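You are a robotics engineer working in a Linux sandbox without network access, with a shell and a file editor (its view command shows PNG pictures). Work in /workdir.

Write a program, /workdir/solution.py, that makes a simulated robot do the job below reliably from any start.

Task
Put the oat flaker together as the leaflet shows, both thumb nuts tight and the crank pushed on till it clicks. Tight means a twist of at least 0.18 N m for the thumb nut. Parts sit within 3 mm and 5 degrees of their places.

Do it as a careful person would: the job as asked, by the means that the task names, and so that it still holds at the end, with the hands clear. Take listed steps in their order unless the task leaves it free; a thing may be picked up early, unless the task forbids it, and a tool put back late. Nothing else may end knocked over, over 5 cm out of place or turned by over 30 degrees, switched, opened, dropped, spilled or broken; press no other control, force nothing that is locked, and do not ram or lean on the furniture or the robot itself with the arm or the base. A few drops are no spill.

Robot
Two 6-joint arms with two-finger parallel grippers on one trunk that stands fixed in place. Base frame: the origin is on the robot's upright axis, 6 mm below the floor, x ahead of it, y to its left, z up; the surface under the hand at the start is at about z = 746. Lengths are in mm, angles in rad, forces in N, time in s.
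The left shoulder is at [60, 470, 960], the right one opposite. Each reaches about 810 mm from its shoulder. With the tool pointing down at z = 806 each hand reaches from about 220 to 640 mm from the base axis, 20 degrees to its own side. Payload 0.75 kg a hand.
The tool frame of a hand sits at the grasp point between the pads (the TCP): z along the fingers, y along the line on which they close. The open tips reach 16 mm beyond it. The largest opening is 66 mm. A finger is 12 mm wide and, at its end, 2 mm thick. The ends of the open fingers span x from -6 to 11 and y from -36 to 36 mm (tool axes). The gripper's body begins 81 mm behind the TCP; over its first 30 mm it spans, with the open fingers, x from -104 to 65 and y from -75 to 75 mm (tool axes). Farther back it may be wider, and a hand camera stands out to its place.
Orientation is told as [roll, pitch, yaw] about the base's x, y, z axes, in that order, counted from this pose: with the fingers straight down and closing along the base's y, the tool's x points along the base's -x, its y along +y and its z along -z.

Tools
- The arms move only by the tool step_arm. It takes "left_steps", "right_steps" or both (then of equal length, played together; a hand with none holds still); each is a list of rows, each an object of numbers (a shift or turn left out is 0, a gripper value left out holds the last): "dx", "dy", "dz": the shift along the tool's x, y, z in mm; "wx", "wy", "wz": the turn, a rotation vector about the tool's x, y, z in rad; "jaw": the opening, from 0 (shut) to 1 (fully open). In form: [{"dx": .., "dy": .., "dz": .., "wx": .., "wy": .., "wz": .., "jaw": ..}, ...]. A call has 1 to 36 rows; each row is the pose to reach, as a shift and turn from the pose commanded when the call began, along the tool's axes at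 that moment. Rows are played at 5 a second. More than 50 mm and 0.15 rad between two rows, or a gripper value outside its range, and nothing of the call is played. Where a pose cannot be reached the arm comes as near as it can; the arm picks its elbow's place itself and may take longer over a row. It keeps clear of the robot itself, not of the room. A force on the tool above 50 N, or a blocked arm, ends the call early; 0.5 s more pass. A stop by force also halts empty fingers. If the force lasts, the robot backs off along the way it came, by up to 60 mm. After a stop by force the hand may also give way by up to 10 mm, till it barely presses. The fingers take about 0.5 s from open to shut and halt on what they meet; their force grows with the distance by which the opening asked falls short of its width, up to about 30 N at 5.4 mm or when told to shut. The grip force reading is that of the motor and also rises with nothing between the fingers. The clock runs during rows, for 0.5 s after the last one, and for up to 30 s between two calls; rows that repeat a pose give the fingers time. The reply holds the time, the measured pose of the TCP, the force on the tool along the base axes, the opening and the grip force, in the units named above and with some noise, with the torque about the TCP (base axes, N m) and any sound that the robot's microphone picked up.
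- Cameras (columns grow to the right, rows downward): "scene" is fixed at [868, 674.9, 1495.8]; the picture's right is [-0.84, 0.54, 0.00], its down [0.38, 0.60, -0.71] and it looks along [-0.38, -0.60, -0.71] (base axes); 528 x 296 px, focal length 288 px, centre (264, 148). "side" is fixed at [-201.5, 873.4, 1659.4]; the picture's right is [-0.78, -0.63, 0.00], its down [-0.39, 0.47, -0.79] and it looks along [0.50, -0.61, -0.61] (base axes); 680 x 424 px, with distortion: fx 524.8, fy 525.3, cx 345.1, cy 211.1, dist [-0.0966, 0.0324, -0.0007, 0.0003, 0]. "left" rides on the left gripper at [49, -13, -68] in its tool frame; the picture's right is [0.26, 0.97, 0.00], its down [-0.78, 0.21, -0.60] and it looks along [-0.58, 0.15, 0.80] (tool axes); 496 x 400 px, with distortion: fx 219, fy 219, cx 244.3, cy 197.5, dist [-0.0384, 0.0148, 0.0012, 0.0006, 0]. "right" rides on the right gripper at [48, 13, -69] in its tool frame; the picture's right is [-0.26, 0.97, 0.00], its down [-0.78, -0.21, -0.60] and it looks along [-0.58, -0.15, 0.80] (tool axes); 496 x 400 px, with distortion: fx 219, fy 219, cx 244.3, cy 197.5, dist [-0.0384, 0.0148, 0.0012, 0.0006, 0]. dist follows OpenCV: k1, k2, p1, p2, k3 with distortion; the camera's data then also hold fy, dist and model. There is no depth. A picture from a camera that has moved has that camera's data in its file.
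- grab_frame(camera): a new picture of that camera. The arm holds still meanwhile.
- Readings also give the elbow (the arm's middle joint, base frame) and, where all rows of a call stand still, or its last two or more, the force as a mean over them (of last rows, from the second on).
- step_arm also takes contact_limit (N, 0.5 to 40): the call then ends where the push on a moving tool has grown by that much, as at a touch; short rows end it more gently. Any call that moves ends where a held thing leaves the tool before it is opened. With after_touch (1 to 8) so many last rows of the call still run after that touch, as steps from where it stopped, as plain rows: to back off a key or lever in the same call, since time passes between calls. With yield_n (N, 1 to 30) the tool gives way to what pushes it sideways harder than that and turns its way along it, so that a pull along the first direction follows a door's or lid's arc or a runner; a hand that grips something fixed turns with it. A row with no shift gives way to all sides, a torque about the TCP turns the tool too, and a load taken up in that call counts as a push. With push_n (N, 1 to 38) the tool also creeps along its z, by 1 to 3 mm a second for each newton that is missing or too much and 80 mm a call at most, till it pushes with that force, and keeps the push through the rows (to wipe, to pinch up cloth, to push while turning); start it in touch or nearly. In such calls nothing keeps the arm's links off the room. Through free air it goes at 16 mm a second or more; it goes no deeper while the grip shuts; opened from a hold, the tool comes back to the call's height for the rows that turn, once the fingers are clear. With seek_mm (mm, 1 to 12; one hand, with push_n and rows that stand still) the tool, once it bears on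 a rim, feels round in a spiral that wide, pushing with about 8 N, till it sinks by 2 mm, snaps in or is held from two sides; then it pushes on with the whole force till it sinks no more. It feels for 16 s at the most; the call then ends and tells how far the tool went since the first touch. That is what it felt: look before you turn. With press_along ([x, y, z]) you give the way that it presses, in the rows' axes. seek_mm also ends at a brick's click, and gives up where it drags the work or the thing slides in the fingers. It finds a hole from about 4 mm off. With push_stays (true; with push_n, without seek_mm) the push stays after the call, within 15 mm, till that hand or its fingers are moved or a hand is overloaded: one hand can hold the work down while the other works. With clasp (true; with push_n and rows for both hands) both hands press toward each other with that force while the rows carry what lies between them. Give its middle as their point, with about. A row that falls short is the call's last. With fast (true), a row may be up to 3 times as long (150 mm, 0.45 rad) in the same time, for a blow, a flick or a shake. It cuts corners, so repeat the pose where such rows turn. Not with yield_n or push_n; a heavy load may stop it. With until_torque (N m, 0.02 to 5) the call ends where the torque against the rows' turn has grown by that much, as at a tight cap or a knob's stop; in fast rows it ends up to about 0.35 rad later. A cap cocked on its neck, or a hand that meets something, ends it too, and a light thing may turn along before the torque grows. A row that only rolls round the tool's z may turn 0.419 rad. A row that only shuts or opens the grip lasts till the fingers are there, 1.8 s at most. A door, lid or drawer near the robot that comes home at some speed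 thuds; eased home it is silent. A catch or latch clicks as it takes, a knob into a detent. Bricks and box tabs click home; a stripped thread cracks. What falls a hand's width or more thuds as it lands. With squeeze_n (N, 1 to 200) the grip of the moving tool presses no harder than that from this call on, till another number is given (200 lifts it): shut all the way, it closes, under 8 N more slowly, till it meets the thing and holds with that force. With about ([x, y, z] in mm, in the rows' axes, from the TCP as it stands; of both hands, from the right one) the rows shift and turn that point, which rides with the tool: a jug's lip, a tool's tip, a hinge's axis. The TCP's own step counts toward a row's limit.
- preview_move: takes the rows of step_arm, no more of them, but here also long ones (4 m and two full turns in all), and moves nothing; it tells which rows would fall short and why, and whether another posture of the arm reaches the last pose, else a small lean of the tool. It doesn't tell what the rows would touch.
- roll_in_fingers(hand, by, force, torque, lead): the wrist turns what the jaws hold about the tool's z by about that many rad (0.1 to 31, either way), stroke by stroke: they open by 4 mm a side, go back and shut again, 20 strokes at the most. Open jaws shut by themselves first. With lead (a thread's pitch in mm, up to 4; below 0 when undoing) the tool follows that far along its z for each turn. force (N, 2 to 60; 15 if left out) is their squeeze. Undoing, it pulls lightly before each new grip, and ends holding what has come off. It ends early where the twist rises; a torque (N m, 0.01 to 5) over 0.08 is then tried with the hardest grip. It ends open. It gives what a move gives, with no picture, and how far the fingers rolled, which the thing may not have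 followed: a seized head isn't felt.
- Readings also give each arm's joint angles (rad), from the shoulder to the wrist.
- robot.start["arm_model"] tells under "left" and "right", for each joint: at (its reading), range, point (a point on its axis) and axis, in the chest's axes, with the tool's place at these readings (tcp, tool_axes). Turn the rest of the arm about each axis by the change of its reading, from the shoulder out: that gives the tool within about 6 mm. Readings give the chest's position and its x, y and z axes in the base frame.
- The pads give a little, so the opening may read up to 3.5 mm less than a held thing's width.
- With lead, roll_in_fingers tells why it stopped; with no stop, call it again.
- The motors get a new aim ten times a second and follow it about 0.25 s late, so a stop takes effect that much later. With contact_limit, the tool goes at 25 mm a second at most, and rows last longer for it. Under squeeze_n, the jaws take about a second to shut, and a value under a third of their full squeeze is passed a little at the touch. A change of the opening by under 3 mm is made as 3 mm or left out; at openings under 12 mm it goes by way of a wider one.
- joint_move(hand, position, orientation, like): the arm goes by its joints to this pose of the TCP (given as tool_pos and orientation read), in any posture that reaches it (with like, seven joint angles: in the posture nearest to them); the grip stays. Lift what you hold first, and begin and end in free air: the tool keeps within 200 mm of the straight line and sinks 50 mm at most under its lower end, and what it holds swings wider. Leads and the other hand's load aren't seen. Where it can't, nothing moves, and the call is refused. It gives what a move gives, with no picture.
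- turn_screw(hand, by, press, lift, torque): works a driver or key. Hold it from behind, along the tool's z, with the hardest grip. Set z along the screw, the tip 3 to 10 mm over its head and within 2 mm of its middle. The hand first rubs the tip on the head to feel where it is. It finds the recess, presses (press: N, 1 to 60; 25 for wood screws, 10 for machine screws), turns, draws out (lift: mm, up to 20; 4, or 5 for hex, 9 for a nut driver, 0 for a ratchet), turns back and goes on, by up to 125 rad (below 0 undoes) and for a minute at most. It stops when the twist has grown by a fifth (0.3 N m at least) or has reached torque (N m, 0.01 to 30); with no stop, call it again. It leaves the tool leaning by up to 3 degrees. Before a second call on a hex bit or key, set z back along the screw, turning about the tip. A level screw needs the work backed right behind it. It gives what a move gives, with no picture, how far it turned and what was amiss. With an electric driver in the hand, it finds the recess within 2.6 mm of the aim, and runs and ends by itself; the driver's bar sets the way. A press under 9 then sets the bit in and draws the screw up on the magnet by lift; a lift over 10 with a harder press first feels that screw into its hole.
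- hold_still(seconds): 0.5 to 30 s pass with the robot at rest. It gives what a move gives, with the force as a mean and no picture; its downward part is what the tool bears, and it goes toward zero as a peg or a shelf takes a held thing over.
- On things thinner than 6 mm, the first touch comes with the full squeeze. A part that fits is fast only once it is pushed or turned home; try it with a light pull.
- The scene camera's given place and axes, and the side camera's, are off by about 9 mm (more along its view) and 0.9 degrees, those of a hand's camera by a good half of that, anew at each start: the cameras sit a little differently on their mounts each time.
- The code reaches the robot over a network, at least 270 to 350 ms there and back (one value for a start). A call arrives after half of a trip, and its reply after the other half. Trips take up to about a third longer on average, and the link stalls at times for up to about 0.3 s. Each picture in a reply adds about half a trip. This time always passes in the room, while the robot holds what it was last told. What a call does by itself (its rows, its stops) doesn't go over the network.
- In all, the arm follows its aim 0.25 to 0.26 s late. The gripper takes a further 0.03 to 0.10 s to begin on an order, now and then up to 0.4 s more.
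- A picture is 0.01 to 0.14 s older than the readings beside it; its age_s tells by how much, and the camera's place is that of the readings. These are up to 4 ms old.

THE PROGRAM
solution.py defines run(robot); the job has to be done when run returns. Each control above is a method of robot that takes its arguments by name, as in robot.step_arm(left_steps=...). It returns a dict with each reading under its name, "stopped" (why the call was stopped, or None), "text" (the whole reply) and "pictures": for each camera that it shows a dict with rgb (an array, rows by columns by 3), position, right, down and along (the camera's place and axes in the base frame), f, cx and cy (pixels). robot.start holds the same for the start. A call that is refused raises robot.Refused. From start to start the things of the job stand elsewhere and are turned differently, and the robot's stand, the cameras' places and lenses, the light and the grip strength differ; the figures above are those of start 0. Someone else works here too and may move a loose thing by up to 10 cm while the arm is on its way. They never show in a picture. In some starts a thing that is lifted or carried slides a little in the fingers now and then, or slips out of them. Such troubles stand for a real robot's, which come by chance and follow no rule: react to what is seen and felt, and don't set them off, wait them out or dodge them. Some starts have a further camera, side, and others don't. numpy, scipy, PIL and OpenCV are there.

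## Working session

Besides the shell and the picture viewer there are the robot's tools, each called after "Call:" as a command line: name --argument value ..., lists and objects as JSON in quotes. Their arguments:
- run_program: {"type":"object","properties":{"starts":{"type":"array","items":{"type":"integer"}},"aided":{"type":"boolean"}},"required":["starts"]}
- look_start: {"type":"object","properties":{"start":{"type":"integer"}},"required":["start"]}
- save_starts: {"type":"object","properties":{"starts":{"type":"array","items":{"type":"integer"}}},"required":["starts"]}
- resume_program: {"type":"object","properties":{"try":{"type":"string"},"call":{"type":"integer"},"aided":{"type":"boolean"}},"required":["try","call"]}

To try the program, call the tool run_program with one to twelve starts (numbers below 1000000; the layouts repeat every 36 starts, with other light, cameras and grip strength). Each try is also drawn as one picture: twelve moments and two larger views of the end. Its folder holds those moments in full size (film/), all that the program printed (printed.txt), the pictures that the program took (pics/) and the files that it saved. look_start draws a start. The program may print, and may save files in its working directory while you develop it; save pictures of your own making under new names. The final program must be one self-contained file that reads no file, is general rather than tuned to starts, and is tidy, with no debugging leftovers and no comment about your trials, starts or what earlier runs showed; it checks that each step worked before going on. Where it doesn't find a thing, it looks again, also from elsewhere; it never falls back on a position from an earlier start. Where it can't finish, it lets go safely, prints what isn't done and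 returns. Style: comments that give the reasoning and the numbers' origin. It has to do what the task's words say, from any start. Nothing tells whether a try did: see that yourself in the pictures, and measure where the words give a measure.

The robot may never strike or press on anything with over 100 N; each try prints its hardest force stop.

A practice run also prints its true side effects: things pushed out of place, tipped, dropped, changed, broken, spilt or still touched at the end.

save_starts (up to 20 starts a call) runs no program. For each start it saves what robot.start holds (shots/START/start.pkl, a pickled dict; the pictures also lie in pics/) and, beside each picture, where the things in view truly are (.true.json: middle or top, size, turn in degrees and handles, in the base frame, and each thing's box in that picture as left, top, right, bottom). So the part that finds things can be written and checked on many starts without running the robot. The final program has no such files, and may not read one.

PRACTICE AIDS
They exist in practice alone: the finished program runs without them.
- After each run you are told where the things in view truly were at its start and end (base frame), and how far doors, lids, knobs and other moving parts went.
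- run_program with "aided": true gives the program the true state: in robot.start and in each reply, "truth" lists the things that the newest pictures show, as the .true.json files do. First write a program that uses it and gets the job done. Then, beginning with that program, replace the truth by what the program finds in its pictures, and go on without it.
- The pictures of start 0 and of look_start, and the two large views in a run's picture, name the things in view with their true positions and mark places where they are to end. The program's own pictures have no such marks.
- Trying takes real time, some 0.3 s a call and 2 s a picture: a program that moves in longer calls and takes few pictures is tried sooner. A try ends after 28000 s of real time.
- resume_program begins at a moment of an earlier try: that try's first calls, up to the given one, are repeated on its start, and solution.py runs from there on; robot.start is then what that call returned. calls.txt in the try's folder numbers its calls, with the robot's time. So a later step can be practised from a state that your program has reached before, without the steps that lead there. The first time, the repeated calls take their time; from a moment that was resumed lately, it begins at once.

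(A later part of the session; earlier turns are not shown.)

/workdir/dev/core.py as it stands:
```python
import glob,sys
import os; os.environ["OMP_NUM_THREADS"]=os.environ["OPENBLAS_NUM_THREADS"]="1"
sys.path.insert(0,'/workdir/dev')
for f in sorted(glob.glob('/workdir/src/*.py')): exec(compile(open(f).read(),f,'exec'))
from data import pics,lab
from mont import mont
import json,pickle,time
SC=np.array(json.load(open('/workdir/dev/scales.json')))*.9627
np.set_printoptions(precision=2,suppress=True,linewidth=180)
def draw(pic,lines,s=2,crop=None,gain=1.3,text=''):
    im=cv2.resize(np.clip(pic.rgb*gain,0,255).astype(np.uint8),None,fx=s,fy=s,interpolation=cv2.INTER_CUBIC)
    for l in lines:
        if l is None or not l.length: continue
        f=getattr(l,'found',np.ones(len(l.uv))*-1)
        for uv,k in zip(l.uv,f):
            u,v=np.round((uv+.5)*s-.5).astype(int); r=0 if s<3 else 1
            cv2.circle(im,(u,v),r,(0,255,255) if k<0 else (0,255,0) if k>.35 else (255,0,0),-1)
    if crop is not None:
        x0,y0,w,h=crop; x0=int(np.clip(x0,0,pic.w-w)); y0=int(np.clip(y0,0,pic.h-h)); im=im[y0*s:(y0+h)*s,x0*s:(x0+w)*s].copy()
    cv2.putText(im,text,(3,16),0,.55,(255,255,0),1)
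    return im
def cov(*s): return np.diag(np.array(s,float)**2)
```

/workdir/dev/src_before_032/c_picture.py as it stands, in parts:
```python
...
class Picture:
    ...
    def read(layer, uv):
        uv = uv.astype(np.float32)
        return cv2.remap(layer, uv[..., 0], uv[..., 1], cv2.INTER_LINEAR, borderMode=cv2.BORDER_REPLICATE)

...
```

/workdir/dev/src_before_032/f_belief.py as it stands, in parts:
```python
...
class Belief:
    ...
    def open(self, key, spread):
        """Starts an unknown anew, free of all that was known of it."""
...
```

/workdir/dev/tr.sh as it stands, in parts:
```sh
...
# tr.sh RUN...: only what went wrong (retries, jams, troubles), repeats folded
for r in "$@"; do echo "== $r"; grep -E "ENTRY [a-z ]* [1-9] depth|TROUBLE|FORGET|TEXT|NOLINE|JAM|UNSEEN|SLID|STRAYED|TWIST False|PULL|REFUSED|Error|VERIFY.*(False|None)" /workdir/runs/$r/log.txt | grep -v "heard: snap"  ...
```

```bash
cd /workdir && awk '$1>=318 && $1<=343' runs/033_start8/log.txt | grep -v "sighting" | cut -c1-170 | head -120
```

```text
 318  752.8 PIC 84 right
 318  752.8   TRUTH bearing clamp [521.0, 76.0, 869.0] yaw -81.00 tilt 0 [862.0, 877.0]
 318  752.8   TRUTH bearing clamp [389.0, 50.0, 754.0] yaw -177.00 tilt 90 [746.0, 763.0]
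 318  752.8   match plate share 0.80 len 160 seen 0.40 sur 2.7 [-0.76  0.79  1.14] [ 0.09 -0.04  0.05]
 318  752.8   match brush share 0.77 len 127 seen 0.82 sur 1.3 [-0.5   0.25  0.67] [-0.17 -0.09  0.08]
 318  752.8   match clamp share 0.58 len 420 seen 0.99 sur 6.6 [ 6.62  3.45 -4.4 ] [ 2.07 -2.16  3.66]
 319  756.1   move right v6 to [390.6  35.3 783.9] err [ 2.2 -4.5 -4.7] [-0.3  0.3  0.1] w 26.9 F [-7.6, -9.1, 4.6]
 320  757.8   move right v6 to [390.5  38.6 788.8] err [ 2.1 -1.2  0.2] [-0.1 -0.1 -0.1] w 26.9 F [-0.1, -1.9, -5.8]
 321  757.8 PIC 85 right
 321  757.8   TRUTH bearing clamp [521.0, 76.0, 869.0] yaw -81.00 tilt 0 [862.0, 877.0]
 321  757.8   TRUTH bearing clamp [389.0, 50.0, 754.0] yaw -177.00 tilt 90 [746.0, 763.0]
 321  757.8   match plate share 0.81 len 132 seen 0.33 sur 1.0 [-0.51  0.37  0.29] [ 0.08 -0.02  0.01]
 321  757.8   match brush share 0.82 len 135 seen 0.82 sur 0.3 [-0.07  0.09 -0.08] [0.   0.01 0.03]
 321  757.8   match clamp share 0.51 len 457 seen 1.00 sur 6.3 [ 6.05  2.83 -2.37] [ 3.53 -3.97  4.42]
 322  760.8   move right v6 to [387.9  45.3 765.3] err [-0.6 -1.5 -2.5] [-0.1  0.1  0.2] w 26.9 F [-7.2, -8.0, 5.1]
 323  762.1   move right v6 to [387.9  46.4 766.6] err [-0.6 -0.4 -1.2] [-0.1  0.2  0.1] w 26.9 F [-1.7, -1.9, -3.9]
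 324  763.7   grip right 0.0 -> 14.7
 325  766.4   move right v7 to [385.6  46.4 809.3] err [-3.8 -1.  -2.8] [-0.4  0.4  0.4] w 14.7 F [5.5, 5.9, -6.3]
 326  766.4 PIC 86 right
 326  766.4   TRUTH bearing clamp [521.0, 76.0, 869.0] yaw -81.00 tilt 0 [862.0, 877.0]
 326  766.4   TRUTH bearing clamp [381.0, 49.0, 797.0] yaw -156.00 tilt 90 [788.0, 805.0]
 326  766.4   match clamp* share 0.40 len 390 seen 0.81 sur 2.6 [ 0.72  1.54 -2.71] [ 2.71 -0.81  0.26]
 326  766.4   match clamp* share 0.47 len 370 seen 0.80 sur 2.2 [ 1.57  6.32 -5.61] [ 6.45 -1.7  -0.3 ]
 326  766.4   match clamp* share 0.35 len 380 seen 0.80 sur 0.6 [ 0.84  4.95 -3.14] [2.13 0.19 0.09]
 326  766.4 UNSEEN clamp [None, None, False]
 326  766.4 TROUBLE the clamp doesn't sit in the fingers as it should
 327  772.5   move right v28 to [ 458.6 -235.8  803.2] err [-1.  -2.4 -0.6] [-0.1 -0.1  0.1] w 14.7 F [0.5, 0.5, 3.7]
 328  772.5 PIC 87 right
 328  772.5   TRUTH bearing clamp [521.0, 76.0, 869.0] yaw -81.00 tilt 0 [862.0, 877.0]
 328  772.5   TRUTH bearing clamp [452.0, -232.0, 791.0] yaw 123.00 tilt 90 [783.0, 800.0]
 328  772.5   match clamp* share 0.43 len 400 seen 0.81 sur 2.2 [-0.07  1.69 -2.69] [2.71 0.53 0.09]
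 328  772.5   match clamp* share 0.38 len 437 seen 0.91 sur 1.0 [ 0.66  0.49 -1.67] [ 4.8  -5.97 -0.56]
 328  772.5   match clamp* share 0.28 len 400 seen 0.83 sur 0.2 [ 0.25  0.61 -1.21] [ 0.67 -0.89  0.02]
 328  772.5 UNSEEN clamp [None, False, False]
 329  775.7   move right v6 to [ 459.1 -234.1  771.6] err [-0.5 -0.7 -2.2] [-0.1  0.2 -0.2] w 14.7 F [-8.6, -3.0, 4.7]
 330  777.0   move right v6 to [ 459.8 -233.1  774.6] err [0.2 0.2 0.8] [ 0.  -0.   0.3] w 14.7 F [2.5, 0.1, -5.5]
 331  778.8   move right v3 to [ 461.7 -232.8  770.8] err [2.1 0.5 4.1] [ 0.  -0.5  0. ] w 14.7 F [3.0, -0.6, 7.4]
 332  780.9   grip right 26.7 -> 26.7
 333  784.2   move right v6 to [ 469.8 -248.   824.4] err [-0.4  0.3  1.4] [0.1 0.  0.3] w 26.7 F [1.6, 1.2, -6.4]
 334  784.2 PIC 88 right
 334  784.2   TRUTH bearing clamp [521.0, 76.0, 869.0] yaw -81.00 tilt 0 [862.0, 877.0]
 334  784.2   TRUTH bearing clamp [456.0, -229.0, 759.0] yaw -123.00 tilt 90 [750.0, 767.0]
 334  784.2   match clamp share 0.33 len 410 seen 1.00 sur 3.4 [ 0.93  1.94 -2.9 ] [ 4.88 -5.88 -0.73]
 334  784.2   match clamp share 0.32 len 410 seen 0.99 sur 2.4 [ 1.52  1.45 -2.06] [ 5.14 -7.78 -1.21]
 334  784.2 FORGET clamp
 334  784.2 CHECKPOINT attempt right clamp cpu 64
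 335  789.3   move right v42 to [ 417.6 -256.2  966.7] err [ 0.5 -0.8  2.5] [ 0.1 -0.2  0. ] w 65.7 F [9.7, 4.4, 0.6]
 336  789.3 PIC 89 right
 336  789.3   TRUTH bearing clamp [521.0, 76.0, 869.0] yaw -81.00 tilt 0 [862.0, 877.0]
 336  789.3   TRUTH bearing clamp [456.0, -229.0, 759.0] yaw -123.00 tilt 90 [750.0, 767.0]
 336  789.3   match right tray share 0.77 len 452 seen 0.61 sur 1.6 [0.36 0.84 0.77] [-0.01 -0.21  0.28]
 336  789.3   match hopper share 0.70 len 432 seen 0.94 sur 1.8 [-2.02  5.   -0.87] [-0.42  0.65  0.02]
 336  789.3   match crank share 0.61 len 417 seen 0.96 sur 2.1 [ 1.43  2.96 -3.5 ] [-0.11 -0.92  0.98]
 337  793.1   move right v42 to [ 414.3 -207.3  964.6] err [-1.   0.1  0.3] [-0.1  0.1  0.2] w 65.7 F [-7.3, -8.1, -2.1]
 338  793.1 PIC 90 right
 338  793.1   TRUTH bearing clamp [521.0, 76.0, 869.0] yaw -81.00 tilt 0 [862.0, 877.0]
 338  793.1   TRUTH bearing clamp [456.0, -229.0, 759.0] yaw -123.00 tilt 90 [750.0, 767.0]
 338  793.1   match right tray share 0.82 len 360 seen 0.89 sur 3.2 [ 2.97 -0.73  1.3 ] [ 0.01 -0.27  0.08]
 338  793.1   match crank share 0.46 len 260 seen 0.97 sur 2.1 [-1.14  0.17  0.87] [-0.04  0.43 -0.24]
 338  793.1 FORGET clamp
 338  793.1 TROUBLE no grip takes a clamp to its place
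 338  793.1 CHECKPOINT attempt right clamp cpu 67
 339  798.8   move right v42 to [ 412.1 -258.2  962.2] err [ 0.9  0.4 -2.1] [-0.2  0.1  0.1] w 65.7 F [8.6, 5.7, 0.6]
 340  798.8 PIC 91 right
 340  798.8   TRUTH bearing clamp [521.0, 76.0, 869.0] yaw -81.00 tilt 0 [862.0, 877.0]
 340  798.8   TRUTH bearing clamp [456.0, -229.0, 759.0] yaw -123.00 tilt 90 [750.0, 767.0]
 340  798.8   match right tray share 0.76 len 550 seen 0.74 sur 2.4 [1.26 0.77 1.07] [-0.05 -0.2   0.13]
 340  798.8   match hopper share 0.67 len 427 seen 0.94 sur 1.4 [-0.1  -0.26 -0.64] [-0.06  0.02  0.03]
 340  798.8   match crank share 0.59 len 405 seen 0.96 sur 2.1 [-0.25 -0.43 -1.3 ] [ 0.08 -0.36  0.1 ]
 341  802.5   move right v42 to [ 409.  -211.2  964.3] err [-0.4 -0.5 -0. ] [ 0.1  0.2 -0. ] w 65.7 F [-7.6, -6.3, -2.4]
 342  802.5 PIC 92 right
 342  802.5   TRUTH bearing clamp [521.0, 76.0, 869.0] yaw -81.00 tilt 0 [862.0, 877.0]
 342  802.5   TRUTH bearing clamp [456.0, -229.0, 759.0] yaw -123.00 tilt 90 [750.0, 767.0]
 342  802.5   match right tray share 0.80 len 360 seen 0.90 sur 2.1 [ 1.85 -0.61  0.92] [ 0.03 -0.17 -0.04]
 342  802.5   match crank share 0.47 len 247 seen 0.95 sur 1.8 [-0.54 -0.03 -0.85] [-0.05  0.18 -0.06]
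 342  802.5 FORGET clamp
 342  802.5 TROUBLE no grip takes a clamp to its place
 342  802.5 CHECKPOINT attempt right clamp cpu 70
 343  808.7   move right v42 to [ 410.6 -258.8  965.7] err [-0.  -0.5  1.4] [-0.2 -0.2 -0.3] w 65.7 F [9.1, 5.5, 1.0]
```

```bash
cd /workdir && awk '$1>=298 && $1<=317' runs/033_start8/log.txt | grep -v "sighting\|521.0, 76.0\|match \(plate\|brush\|base\|side\|nut\|left tray\)" | cut -c1-170 | head -70; cd dev; python sh.py 033_start8 82,83,84,86,88,89 1 3
```

```text
 298  712.7   move left v42 to [475.1 201.3 820.3] err [ 1.1  1.4 -4.4] [-0.1  0.3 -0.2] w 22.6 F [1.7, -1.2, 4.0]
 299  712.7 PIC 79 left
 299  712.7   TRUTH bearing clamp [473.0, 198.0, 758.0] yaw -73.00 tilt 0 [750.0, 765.0]
 299  712.7   match clamp share 0.78 len 202 seen 0.59 sur 0.7 [-0.01  0.14 -0.08] [0.22 0.15 0.16]
 300  715.9   move left v6 to [474.4 201.  793.5] err [0.  2.  1.8] [-0.1 -0.  -0.1] w 22.6 F [1.3, -0.7, 2.9]
 301  715.9 PIC 80 left
 301  715.9   TRUTH bearing clamp [473.0, 198.0, 758.0] yaw -73.00 tilt 0 [750.0, 765.0]
 301  715.9   match clamp share 0.75 len 240 seen 0.60 sur 0.2 [-0.02  0.07  0.  ] [0.16 0.02 0.02]
 302  718.9   move left v6 to [476.1 191.5 776. ] err [ 1.6 -6.9  6.3] [-0.6 -0.8 -0.5] w 22.9 F [-7.8, 3.8, 4.4]
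 303  720.8   move left v6 to [473.7 196.1 768.1] err [-0.8 -2.4 -1.6] [ 0.2 -0.1 -0.1] w 22.6 F [2.0, -2.3, 2.9]
 304  722.1   move left v6 to [473.5 199.  770.1] err [-1.1  0.6  0.4] [-0.1 -0.  -0. ] w 22.6 F [9.7, -6.4, -4.2]
 305  723.7   grip left 0.0 -> 14.5
 306  726.4   move left v7 to [473.9 200.5 815.4] err [0.6 1.2 0.1] [0.  0.2 0. ] w 14.5 F [-1.0, -0.3, -5.3]
 307  726.4 PIC 81 left
 307  726.4   TRUTH bearing clamp [473.0, 201.0, 804.0] yaw 171.00 tilt 90 [795.0, 812.0]
 307  726.4   match clamp* share 0.47 len 355 seen 0.75 sur 3.1 [-0.88  0.2  -1.46] [-0.86  7.49 -1.83]
 307  726.4   match clamp* share 0.55 len 357 seen 0.76 sur 1.4 [-1.17  1.44 -1.44] [ 4.27 10.09 -2.66]
 307  726.4   load [ 3.38 -1.75 22.41] doubt [0.28 0.59 0.49 2.22 0.76 0.31]
 308  731.6   move left v28 to [387.6  43.7 801.1] err [ 0.9 -1.4 -0.1] [ 0.1  0.2 -0. ] w 14.5 F [0.0, 0.2, 3.0]
 309  731.6 PIC 82 left
 309  731.6   TRUTH bearing clamp [384.0, 49.0, 790.0] yaw 57.00 tilt 84 [776.0, 804.0]
 309  731.6   match clamp* share 0.55 len 345 seen 0.73 sur 3.7 [ 2.23 -0.65 -1.01] [-0.54 -8.15 -0.04]
 309  731.6   load [ 2.52  0.3  23.51] doubt [0.35 0.19 0.55 0.76 0.93 0.35]
 310  734.6   move left v6 to [387.9  43.8 774.5] err [ 0.2 -1.7  2.2] [ 0.1 -0.2  0.1] w 14.5 F [-11.4, 12.4, 2.7]
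 311  735.9   move left v6 to [388.8  45.1 773.1] err [ 1.  -0.4  0.8] [ 0.1  0.  -0. ] w 14.5 F [12.1, -16.2, -5.6]
 312  737.7   move left v3 to [388.8  45.1 770.2] err [ 1.1 -0.3  4.9] [-0.3 -0.2 -0.1] w 14.5 F [2.0, -3.8, 8.1]
 313  739.4   grip left 30.5 -> 30.5
 314  742.6   move left v6 to [389.9  41.1 821. ] err [1.2 0.3 0.3] [-0.1  0.1  0.1] w 30.5 F [-0.6, -0.3, -5.7]
 315  742.6 PIC 83 left
 315  742.6   TRUTH bearing clamp [389.0, 50.0, 754.0] yaw -177.00 tilt 90 [746.0, 763.0]
 315  742.6   match right tray share 0.74 len 232 seen 0.36 sur 1.6 [ 0.1   1.81 -0.75] [ 0.08  0.07 -0.03]
 315  742.6   match clamp share 0.50 len 325 seen 1.00 sur 5.7 [ 3.29 -1.87 -4.81] [-4.99  6.11  2.52]
 315  742.6 CHECKPOINT attempt right clamp cpu 62
 315  742.6 TAKE clamp right cost 0.8 tilt 37 w 17.0 spot None
 316  748.1   move left v42 to [ 340.4  376.5 1068.5] err [ 0.4  0.5 -1.5] [-0.   0.1  0.3] w 30.5 F [7.2, -2.7, 2.8]
 317  752.8   move right v42 to [384.1  28.7 810.4] err [-4.2 -0.7 -9.4] [-0.6  0.5  0.6] w 26.9 F [0.4, 1.8, 4.0]
```

View /workdir/dev/m.png

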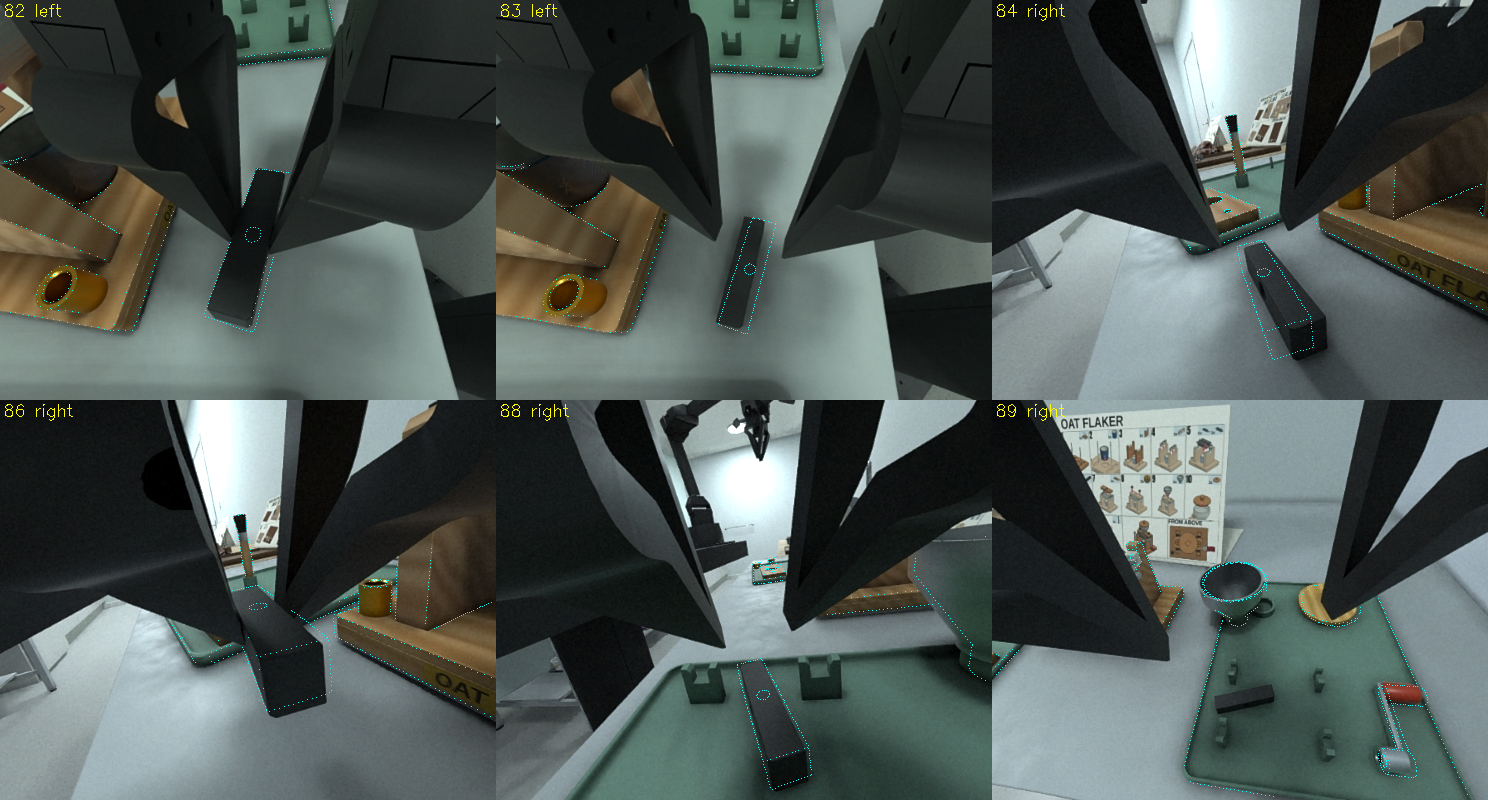

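```bash
cd /workdir && python - <<'E'
import re,glob,numpy as np,collections
D=collections.defaultdict(list); O=collections.defaultdict(list); E=[]
for f in sorted(glob.glob('runs/03[13]_start*/log.txt')):
    L=open(f).read().split('\n'); cur=None
    for l in L:
        m=re.search(r'TAKE ([a-z ]+) (left|right) cost (\S+) tilt (\S+) w (\S+)',l)
        if m: cur=dict(kind=m[1],w=float(m[5]),pics=0,errs=[],hand=m[2],n=l.split()[0]); continue
        if cur is None: continue
        if ' PIC ' in l: cur['pics']+=1
        m=re.search(r'move (\w+) v6 to \[(.*?)\] err \[(.*?)\].* w (\S+)',l)
        if m and cur['pics']==2: cur['errs'].append(np.array(m[3].split(),float)); cur['open']=float(m[4])
        m=re.search(r'grip \w+ 0.0 -> (\S+)',l)
        if m:
            D[cur['kind']].append(round(float(m[1])-cur['w'],1)); O[cur['kind']].append(round(cur['open']-cur['w']))
            E.append((f[5:16],cur['n'],cur['kind'],cur['errs'][0],cur['errs'][-1])); cur=None
        if 'TROUBLE' in l: cur=None
for k in D: print(k,len(D[k]),'dw',np.percentile(D[k],[0,5,25,50,75,95,100]).round(1),'spare',collections.Counter(O[k]).most_common(6))
A=np.array([e[3] for e in E]); B=np.array([e[4] for e in E])
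print('first xy',np.percentile(np.hypot(A[:,0],A[:,1]),[50,75,90,95,99]).round(1),'z',np.percentile(A[:,2],[1,5,50,95,99]).round(1))
print('last xy',np.percentile(np.hypot(B[:,0],B[:,1]),[50,75,90,95,99]).round(1),'z',np.percentile(B[:,2],[1,5,50,95,99]).round(1))
for e in E:
    if np.hypot(*e[3][:2])>5 or e[3][2]>4: print(*e)
E
```

```text
cup 33 dw [-1.7 -1.5 -0.9 -0.5 -0.1  4.5  6.2] spare [(12, 9), (30, 7), (13, 7), (14, 5), (15, 5)]
side 82 dw [-0.9 -0.4 -0.3 -0.3 -0.2  0.   0.2] spare [(30, 62), (10, 7), (14, 6), (31, 2), (24, 2), (18, 1)]
block 72 dw [-16.9  -0.7  -0.5  -0.4  -0.4  -0.3   2.6] spare [(10, 26), (7, 24), (8, 5), (14, 4), (16, 3), (15, 3)]
short roller 19 dw [-0.8 -0.8 -0.7 -0.7 -0.6 -0.6 -0.6] spare [(18, 9), (30, 5), (24, 2), (14, 2), (10, 1)]
long roller 21 dw [-0.8 -0.8 -0.7 -0.6 -0.6 -0.5 -0.5] spare [(30, 11), (24, 4), (18, 4), (7, 1), (15, 1)]
clamp 57 dw [-2.5 -1.  -0.6 -0.4 -0.3 -0.3  0.3] spare [(7, 24), (6, 10), (8, 9), (10, 8), (9, 2), (12, 2)]
plate 19 dw [-0.8 -0.8 -0.7 -0.6 -0.4  1.   2.3] spare [(7, 15), (8, 2), (6, 1), (23, 1)]
nut 43 dw [-0.7 -0.6 -0.5 -0.3 -0.1  0.2  1.2] spare [(7, 14), (10, 9), (6, 7), (14, 4), (30, 2), (8, 2)]
hopper 13 dw [-1.2 -1.2 -1.  -0.4 -0.1  1.4  1.7] spare [(30, 10), (29, 2), (24, 1)]
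lid 13 dw [-1.8 -1.7 -1.7 -1.6 -1.4 -1.3 -1.2] spare [(30, 13)]
crank 24 dw [-1.  -1.  -0.4 -0.2 -0.2 -0.   0.1] spare [(7, 8), (9, 5), (10, 2), (14, 2), (6, 2), (13, 2)]
brush 21 dw [-1.7 -1.6 -1.4 -1.3 -1.2 -1.2 -1.1] spare [(30, 21)]
first xy [1.1 1.7 2.3 2.9 4.3] z [-2.8 -2.   0.   2.7  6. ]
last xy [1.  1.3 1.7 2.1 3.6] z [-1.9 -1.3  0.   1.6  5.8]
031_start2/ 47 cup [ 2.9 -0.1  5.8] [5.  0.2 4.1]
031_start2/ 389 nut [1.2 0.3 6. ] [1.4 0.3 5.9]
031_start2/ 504 nut [ 1.2 -1.  10.4] [ 2.1 -1.3 10.3]
031_start32 192 block [1.3 3.6 5.6] [-0.2  0.1 -0.8]
033_start0/ 324 clamp [-4.8  3.8 -0. ] [-3.8  3.3 -0.1]
033_start14 326 plate [-0.9 -3.3  6. ] [-1.2 -3.1  6. ]
033_start2/ 47 cup [ 4.9 -1.5  7.2] [ 4.9 -1.7  7.1]
033_start2/ 409 nut [-0.6  3.   6. ] [-0.3  3.   6. ]
033_start2/ 562 nut [ 0.  -4.2 17.1] [1.3 5.2 1.6]
033_start29 493 nut [2.9 0.4 5.5] [3.  0.3 5.4]
033_start8/ 297 clamp [ 1.6 -6.9  6.3] [-1.1  0.6  0.4]
```

```bash
cd /workdir && awk '$1>=396 && $1<=423' runs/033_start10/log.txt | grep -v "sighting\|474.0, 56.0\|match \(plate\|brush\|base\|side\|nut\|left tray\|right tray\)\|PIC" | cut -c1-150 | head -60
```

```text
 396  945.4   move left v42 to [432.3 215.4 811. ] err [-1.  -0.2 -1.1] [ 0.1 -0.1  0.3] w 23.4 F [-2.1, 1.3, 3.1]
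 397  945.4   TRUTH bearing clamp [417.0, 214.0, 746.0] yaw -77.00 tilt 0 [738.0, 753.0]
 397  945.4   match clamp share 0.60 len 267 seen 0.78 sur 2.9 [ 1.28 -0.45  1.5 ] [-0.19 -0.21  0.1 ]
 398  948.8   move left v6 to [427.5 213.1 780.7] err [-0.1 -0.8  0.6] [-0.1 -0.1 -0.2] w 23.4 F [0.9, -0.7, 3.4]
 399  948.8   TRUTH bearing clamp [417.0, 214.0, 746.0] yaw -77.00 tilt 0 [738.0, 753.0]
 399  948.8   match clamp share 0.78 len 300 seen 0.69 sur 1.2 [-0.04 -0.16  0.63] [ 0.03  0.01 -0.04]
 400  951.6   move left v6 to [423.9 213.3 759. ] err [0.4 0.7 0.4] [-0.  -0.2  0. ] w 23.4 F [2.0, -0.1, 2.3]
 401  953.3   grip left 0.0 -> 16.4
 402  956.0   move left v7 to [425.3 212.8 805.2] err [ 1.7 -0.6  1.4] [-0.2 -0.5 -0. ] w 16.4 F [3.9, -0.8, -5.5]
 403  956.0   TRUTH bearing clamp [419.0, 214.0, 792.0] yaw -77.00 tilt 1 [785.0, 800.0]
 403  956.0   match clamp* share 0.79 len 492 seen 0.93 sur 1.2 [-0.25  0.3   0.16] [1.62 1.59 0.49]
 403  956.0   load [ 0.04  0.34 19.79] doubt [0.26 0.16 0.36 0.36 0.51 0.22]
 405  967.8   move left v28 to [351.7 -67.5 790.6] err [-0.5  1.7  0.8] [ 0.1 -0.3 -0. ] w 16.4 F [1.2, -1.6, 3.6]
 406  967.8   TRUTH bearing clamp [360.0, -69.0, 778.0] yaw 60.00 tilt 2 [770.0, 787.0]
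 406  967.8   match clamp* share 0.71 len 490 seen 0.92 sur 0.5 [0.06 0.06 0.11] [-0.07 -0.56  0.05]
 406  967.8   load [ 0.05  0.28 19.73] doubt [0.25 0.14 0.36 0.33 0.51 0.2 ]
 407  970.8   move left v6 to [351.1 -68.4 756.6] err [-1.3  0.9 -3.2] [0.2 0.3 0. ] w 16.4 F [-7.3, 14.0, 4.0]
 408  972.3   move left v6 to [353.1 -69.7 760.7] err [ 0.7 -0.4  0.9] [-0.1  0.   0.4] w 16.4 F [0.2, -1.6, -5.8]
 409  974.1   move left v3 to [353.2 -69.1 753.3] err [0.8 0.3 0.4] [0.1 0.1 0.2] w 16.4 F [-4.8, 12.6, 5.8]
 410  976.6   grip left 22.4 -> 22.2
 411  979.9   move left v6 to [345.8 -65.7 810.4] err [ 2.2 -1.3  3.3] [-0.6 -0.1  0.3] w 22.2 F [7.1, -14.0, -5.0]
 412  979.9   TRUTH bearing clamp [363.0, -70.0, 741.0] yaw 61.00 tilt 0 [734.0, 749.0]
 412  979.9   match clamp share 0.53 len 337 seen 0.99 sur 3.5 [ 0.28  1.6  -0.36] [ 4.11 -3.94  0.33]
 412  979.9 CHECKPOINT attempt right clamp cpu 91
 412  979.9 TAKE clamp right cost 2.0 tilt 17 w 16.7 spot None
 413  989.4   move left v42 to [ 341.9  376.2 1072.5] err [1.9 0.2 2.5] [-0.  -0.4 -0.2] w 22.2 F [7.0, -3.0, 2.4]
 414  993.1   move right v42 to [347.6 -71.9 815.1] err [-1.1  1.6  3.2] [ 0.3 -0.1 -0.2] w 24.2 F [0.9, 2.6, 3.5]
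 415  993.1   TRUTH bearing clamp [363.0, -70.0, 741.0] yaw 61.00 tilt 0 [734.0, 749.0]
 415  993.1   match clamp share 0.50 len 350 seen 0.97 sur 6.6 [2.05 1.37 1.53] [-3.12 -2.69 -0.11]
 416  996.6   move right v6 to [352.8 -75.2 777.7] err [-0.2 -1.7 -1.3] [-0.  -0.2 -0.3] w 24.2 F [-0.4, 1.1, 2.7]
 417  996.6   TRUTH bearing clamp [363.0, -70.0, 741.0] yaw 61.00 tilt 0 [734.0, 749.0]
 417  996.6   match clamp share 0.79 len 367 seen 0.88 sur 6.7 [4.32 0.22 1.49] [-1.12  0.58 -0.21]
 418  999.6   move right v6 to [359.6 -71.2 758.9] err [2.8 2.1 1.6] [ 0.3 -0.3 -0. ] w 24.2 F [-1.3, -0.7, 3.1]
 419 1001.1   move right v6 to [357.7 -72.8 758. ] err [0.9 0.4 0.7] [ 0.1  0.2 -0.7] w 24.2 F [1.4, 3.8, -1.8]
 420 1002.8   grip right 0.0 -> 14.4
 421 1005.4   move right v7 to [356.2 -72.8 802.7] err [-1.5  0.1 -0.2] [-0.   0.4  0. ] w 14.4 F [0.3, -0.2, -5.7]
 422 1005.4   TRUTH bearing clamp [361.0, -72.0, 788.0] yaw 69.00 tilt 88 [779.0, 797.0]
 422 1005.4   match clamp* share 0.42 len 355 seen 0.74 sur 3.3 [-0.63 -1.62 -2.17] [-3.68  0.1   0.36]
 422 1005.4   match clamp* share 0.50 len 317 seen 0.74 sur 1.8 [ 1.72 -4.49 -2.6 ] [-3.82 10.75 -1.71]
 422 1005.4   match clamp* share 0.51 len 315 seen 0.74 sur 0.9 [ 1.69 -4.59 -2.7 ] [-4.09 10.99 -1.72]
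 422 1005.4 UNSEEN clamp [False, None, None]
 422 1005.4 TROUBLE the clamp doesn't sit in the fingers as it should
 423 1010.7   move right v28 to [336.9  24.5 794.8] err [ 0.7 -1.  -1.1] [-0.2  0.3  0. ] w 14.4 F [1.0, 0.8, 3.0]
```

```bash
cd /workdir && for r in 0 2 3 14 20 22 28 29; do echo "== $r"; grep -E "ENTRY (left|right) nut|TAKE nut|SEAT (left|right) nut|VERIFY (left|right) nut" runs/033_start$r/log.txt | sed -E 's/^ *([0-9]+) +[0-9.]+ /\1 /; s/ENTRY [a-z]* nut //; s/depth //; s/ of.*//; s/spot None//; s/VERIFY [a-z]* nut/V/' | tr '\n' ';'; echo; done; awk '$1>=494 && $1<=526' runs/033_start0/log.txt | grep -v "sighting\|match \(brush\|left tray\|right tray\)\|45[0-9].0, 45" | cut -c1-150 | head -80
```

```text
== 0
484 TAKE nut left cost 0.4 tilt 27 w 23.7 ;503 0 -3.2/-3.1/-3.2;514 1 -3.3/-3.0/-3.2;524 2 -3.2/-2.9/-3.2;535 3 -3.6/-3.5/-3.7;546 4 -3.7/-3.3/-3.8;557 5 -3.5/-3.7/-3.9;568 6 -3.8/1.3/1.4;578 TAKE nut left cost 0.4 tilt 28 w 23.7 ;596 0 5.2/5.2/5.3;598 SEAT left nut height 7.3;601 V True up -1.4 aside 0.9 angle 2.5;713 V True up 0.1 aside 1.5 angle 2.5;713 TAKE nut left cost 1.4 tilt 53 w 23.7 ;737 0 -2.9/-2.6/-2.4;750 1 -2.4/-3.8/-2.2;763 2 -2.7/-2.5/-2.4;775 3 -2.4/-2.7/-2.8;788 4 -2.7/-2.7/-2.9;801 5 -2.7/-2.9/-2.9;814 6 -2.8/-2.6/-2.6;824 TAKE nut left cost 1.3 tilt 51 w 23.7 ;839 TAKE nut right cost 0.6 tilt 35 w 23.7 ;861 0 -1.5/-1.4/-1.8;871 1 -1.5/-1.5/-1.6;881 2 -1.7/-1.4/-1.6;890 3 -1.3/7.0/7.1;891 SEAT right nut height 5.5;894 V True up -0.5 aside 1.5 angle 2.4;1061 V True up 0.2 aside 1.1 angle 2.6;
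== 2
409 TAKE nut left cost 1.6 tilt 36 w 23.6 ;430 0 8.5/8.5/8.7;431 SEAT left nut height 3.9;434 V True up -4.9 aside 1.0 angle 2.9;562 V True up -0.3 aside 0.6 angle 0.3;562 TAKE nut left cost 3.5 tilt 3 w 23.6 spot [316. -15. 739.];596 TAKE nut left cost 1.5 tilt 23 w 23.6 ;618 0 1.6/1.5/2.0;628 1 2.6/2.6/2.4;638 2 2.8/2.6/2.6;647 3 2.7/3.0/2.7;654 4 3.0/3.0/3.1;664 5 2.1/3.0/2.8;671 6 2.9/3.0/2.8;
== 3
436 TAKE nut left cost 0.7 tilt 35 w 23.5 ;458 0 -0.5/6.4/6.5;459 SEAT left nut height 5.9;462 V True up 0.3 aside 0.4 angle 1.3;598 V True up -1.2 aside 1.6 angle 3.1;598 TAKE nut left cost 3.0 tilt 3 w 23.5 spot [357. -11. 731.];616 TAKE nut right cost 0.0 tilt 1 w 23.5 ;635 0 4.6/4.6/7.4;636 SEAT right nut height 5.1;639 V True up -4.4 aside 0.7 angle 2.8;766 V True up -3.8 aside 0.9 angle 1.4;
== 14
355 TAKE nut left cost 0.2 tilt 12 w 23.0 ;376 0 -1.5/-1.4/-1.5;387 1 -1.4/-1.2/-1.6;398 2 -1.6/6.8/6.9;399 SEAT left nut height 5.3;402 V True up -1.1 aside 1.1 angle 2.2;523 V None up 0.0 aside 0.1 angle 0.0;523 V None up 6.4 aside 1.0 angle 0.2;526 V True up 1.3 aside 1.5 angle 1.6;526 TAKE nut left cost 2.2 tilt 43 w 23.0 ;532 TAKE nut left cost 1.0 tilt 43 w 23.0 ;554 0 0.8/9.0/9.0;555 SEAT right nut height 3.2;558 V True up -1.4 aside 0.9 angle 2.7;624 V True up -1.9 aside 0.7 angle 0.5;
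== 20
334 TAKE nut left cost 0.0 tilt 4 w 24.4 ;351 0 4.5/4.5/8.9;352 SEAT left nut height 4.1;355 V True up -1.9 aside 0.9 angle 2.3;477 V True up -3.3 aside 0.4 angle 1.4;477 TAKE nut left cost 1.3 tilt 37 w 24.4 ;497 0 7.2/7.2/9.3;498 SEAT right nut height 3.8;501 V True up -8.9 aside 3.9 angle 5.6;501 V True up -6.8 aside 2.1 angle 2.9;707 V True up -0.8 aside 0.8 angle 2.0;
== 22
481 TAKE nut left cost 1.4 tilt 44 w 24.6 ;503 0 -3.0/-1.2/-1.2;514 1 -1.3/-1.4/-1.4;523 2 -1.2/-1.3/-1.2;531 3 6.5/6.5/6.6;532 SEAT left nut height 6.4;535 V True up 1.1 aside 0.9 angle 1.7;649 V True up -0.1 aside 0.6 angle 1.3;649 TAKE nut left cost 3.9 tilt 37 w 24.6 spot [338. -49. 736.];666 TAKE nut right cost 0.0 tilt 3 w 24.6 ;684 0 5.7/5.7/5.8;686 SEAT right nut height 7.2;689 V True up -5.8 aside 1.2 angle 2.7;776 V True up -1.6 aside 0.8 angle 1.2;
== 28
394 TAKE nut left cost 0.1 tilt 11 w 24.3 ;413 0 5.6/5.6/7.1;414 SEAT left nut height 5.8;417 V True up -1.6 aside 0.9 angle 2.2;570 V True up -2.9 aside 0.9 angle 3.2;570 TAKE nut left cost 0.7 tilt 36 w 24.3 ;589 0 2.0/5.5/9.5;590 SEAT right nut height 3.4;593 V True up -5.8 aside 1.6 angle 2.6;747 V True up -1.4 aside 0.2 angle 2.4;
== 29
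364 TAKE nut right cost 0.3 tilt 14 w 24.6 ;371 TAKE nut left cost 0.4 tilt 27 w 24.7 ;391 0 -0.6/-0.6/-0.6;397 1 7.4/7.4/7.5;398 SEAT left nut height 5.6;401 V True up -1.5 aside 0.6 angle 2.3;493 V True up -1.2 aside 0.2 angle 0.7;493 TAKE nut left cost 8.2 tilt 29 w 24.6 spot [410. 136. 750.];513 TAKE nut left cost 1.2 tilt 19 w 24.6 ;532 0 2.6/3.6/4.2;534 SEAT right nut height 9.0;537 V None up 0.0 aside 0.0 angle 0.0;537 V None up 2.9 aside 1.8 angle 0.4;540 V True up -4.8 aside 0.2 angle 2.0;622 V True up -2.0 aside 1.1 angle 0.3;
 494 1172.5   move right v42 to [566.5 -34.9 958.7] err [0.8 0.1 0.6] [-0.1  0.1 -0. ] w 66.0 F [-15.5, -8.9, 0.4]
 495 1173.9   move left v6 to [560.9  64.  934.1] err [-0.2 -0.6  1.8] [-0.   0.2 -0.2] w 23.2 F [16.1, -13.0, -1.3]
 496 1173.9 PIC 128 left
 496 1173.9   TRUTH thumb nut [354.0, 437.0, 755.0] yaw 75.00 tilt 0 [746.0, 763.0]
 496 1173.9   TRUTH thumb nut [560.0, 61.0, 917.0] yaw -169.00 tilt 3 [907.0, 926.0]
 496 1173.9   match plate share 0.68 len 580 seen 0.55 sur 2.0 [0.63 0.07 0.13] [ 0.94 -0.69  0.08]
 496 1173.9   match nut* share 0.68 len 237 seen 0.89 sur 2.6 [-0.18  0.19 -2.7 ] [ 0.43  0.21 -0.02]
 497 1173.9 PIC 129 right
 497 1173.9   TRUTH thumb nut [354.0, 437.0, 755.0] yaw 75.00 tilt 0 [746.0, 763.0]
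 497 1173.9   TRUTH thumb nut [560.0, 61.0, 917.0] yaw -169.00 tilt 3 [907.0, 926.0]
 497 1173.9   match plate share 0.69 len 615 seen 0.54 sur 3.6 [ 1.14  0.63 -0.44] [-0.82 -0.05 -0.38]
 497 1173.9   match nut* share 0.36 len 65 seen 0.49 sur 1.5 [ 0.79 -0.31 -0.16] [-0.18 -0.21 -0.06]
 497 1173.9   load [ 9.63 -0.03 23.22] doubt [0.33 0.22 0.55 1.21 0.65 2.  ]
 498 1176.7   move left v6 to [562.4  65.4 931.7] err [ 0.5  0.2 -0.1] [-0.1  0.  -0.1] w 23.2 F [3.1, -2.5, 1.5]
 499 1178.9   move left v2 to [564.8  63.4 932. ] err [ 2.8 -1.8  8.2] [-0.7 -0.8 -0. ] w 23.2 F [6.6, -4.3, 10.7]
 503 1191.4   move left v2 to [564.3  61.1 932. ] err [ 2.3 -4.  11.6] [-1.3 -1.3 -0.1] w 23.2 F [5.7, -5.8, 11.5]
 503 1191.4 ENTRY left nut 0 depth -3.2/-3.1/-3.2 of 8.5
 504 1192.9   move left v6 to [563.   64.3 932.4] err [ 1.1 -0.8 -2.4] [ 0.3 -0.2 -0.7] w 23.2 F [-10.1, 7.8, -2.7]
 505 1192.9 PIC 130 left
 505 1192.9   TRUTH thumb nut [354.0, 437.0, 755.0] yaw 75.00 tilt 0 [746.0, 763.0]
 505 1192.9   TRUTH thumb nut [561.0, 60.0, 914.0] yaw -170.00 tilt 3 [905.0, 924.0]
 505 1192.9   match plate share 0.70 len 570 seen 0.54 sur 1.5 [ 0.42 -0.88 -0.89] [-0.05  0.04  0.06]
 505 1192.9   match nut* share 0.70 len 232 seen 0.87 sur 0.3 [ 0.04  0.03 -0.13] [ 0.33  0.26 -0.01]
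 506 1192.9 PIC 131 right
 506 1192.9   TRUTH thumb nut [354.0, 437.0, 755.0] yaw 75.00 tilt 0 [746.0, 763.0]
 506 1192.9   TRUTH thumb nut [561.0, 60.0, 914.0] yaw -170.00 tilt 3 [905.0, 924.0]
 506 1192.9   match plate share 0.70 len 632 seen 0.55 sur 1.7 [-0.27  0.7  -0.05] [-0.11  0.08 -0.14]
 506 1192.9   match nut* share 0.27 len 62 seen 0.46 sur 1.3 [ 0.63 -0.16 -0.09] [-0.23 -0.19 -0.04]
 506 1192.9   load [ 9.7  -0.   23.33] doubt [0.33 0.2  0.55 1.25 0.66 2.04]
 507 1195.6   move left v6 to [563.   64.7 932.3] err [ 1.  -0.4  0.5] [-0.3  0.2 -0.1] w 23.2 F [14.9, -13.7, -0.1]
 508 1196.8   move left v6 to [563.4  66.3 933. ] err [1.4 1.1 1.1] [ 0.  -0.   0.1] w 23.2 F [7.1, -7.1, -2.9]
 509 1198.1   move left v6 to [562.   64.6 932.7] err [-0.  -0.6  0.9] [ 0.  -0.   0.1] w 23.2 F [8.2, -7.8, -2.9]
 510 1200.6   move left v2 to [564.2  62.1 932. ] err [ 2.2 -3.   8.2] [-0.8 -1.2 -0.3] w 23.2 F [6.7, -6.3, 9.4]
 514 1213.2   move left v2 to [565.9  65.4 932. ] err [ 3.9  0.2 11.6] [-0.9 -1.2  0.2] w 23.2 F [-5.8, 5.6, 6.3]
 514 1213.2 ENTRY left nut 1 depth -3.3/-3.0/-3.2 of 8.5
 515 1214.7   move left v6 to [563.   64.6 934.4] err [ 1.  -0.5 -0.5] [-0.4  0.   0.2] w 23.2 F [-8.5, 7.4, -1.9]
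 516 1214.7 PIC 132 left
 516 1214.7   TRUTH thumb nut [354.0, 437.0, 755.0] yaw 75.00 tilt 0 [746.0, 763.0]
 516 1214.7   TRUTH thumb nut [561.0, 60.0, 916.0] yaw -169.00 tilt 3 [907.0, 926.0]
 516 1214.7   match plate share 0.66 len 600 seen 0.56 sur 0.7 [-0.18 -0.17 -0.3 ] [ 0.05 -0.08 -0.03]
 516 1214.7   match nut* share 0.66 len 235 seen 0.88 sur 0.2 [-0.07  0.03  0.02] [0.12 0.22 0.  ]
 517 1214.7 PIC 133 right
 517 1214.7   TRUTH thumb nut [354.0, 437.0, 755.0] yaw 75.00 tilt 0 [746.0, 763.0]
 517 1214.7   TRUTH thumb nut [561.0, 60.0, 916.0] yaw -169.00 tilt 3 [907.0, 926.0]
 517 1214.7   match plate share 0.71 len 627 seen 0.55 sur 1.0 [0.2  0.27 0.02] [-0.1   0.06 -0.06]
 517 1214.7   match nut* share 0.37 len 62 seen 0.48 sur 1.8 [ 0.85 -0.25 -0.13] [-0.32 -0.29 -0.06]
 517 1214.7   load [ 9.75 -0.02 23.28] doubt [0.33 0.2  0.55 1.29 0.66 2.09]
 518 1217.4   move left v6 to [563.3  65.3 931.9] err [ 1.2 -0.   0.1] [ 0.  -0.1 -0.1] w 23.2 F [5.1, -3.1, 2.1]
 519 1218.7   move left v6 to [562.1  65.3 934.3] err [-0.1 -0.1  2.5] [-0.  -0.2 -0.1] w 23.2 F [12.8, -9.3, -1.4]
 520 1221.4   move left v2 to [562.7  63.9 932. ] err [ 0.5 -1.5  8.1] [-0.6 -0.6 -0. ] w 23.2 F [-1.4, 1.7, 4.2]
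 524 1233.9   move left v2 to [562.9  60.7 931.9] err [ 0.8 -4.6 11.6] [-1.1 -1.4 -0.8] w 23.2 F [6.6, -7.1, 9.5]
 524 1233.9 ENTRY left nut 2 depth -3.2/-2.9/-3.2 of 8.5
 525 1235.4   move left v6 to [563.2  65.6 939.2] err [1.  0.2 4.4] [-0.2 -0.2  0.2] w 23.2 F [-7.2, 5.3, 0.3]
 526 1236.9   move left v6 to [563.3  65.3 936.3] err [ 1.2 -0.   1.5] [-0.3 -0.5 -0.1] w 23.2 F [2.6, -2.6, 3.2]
```

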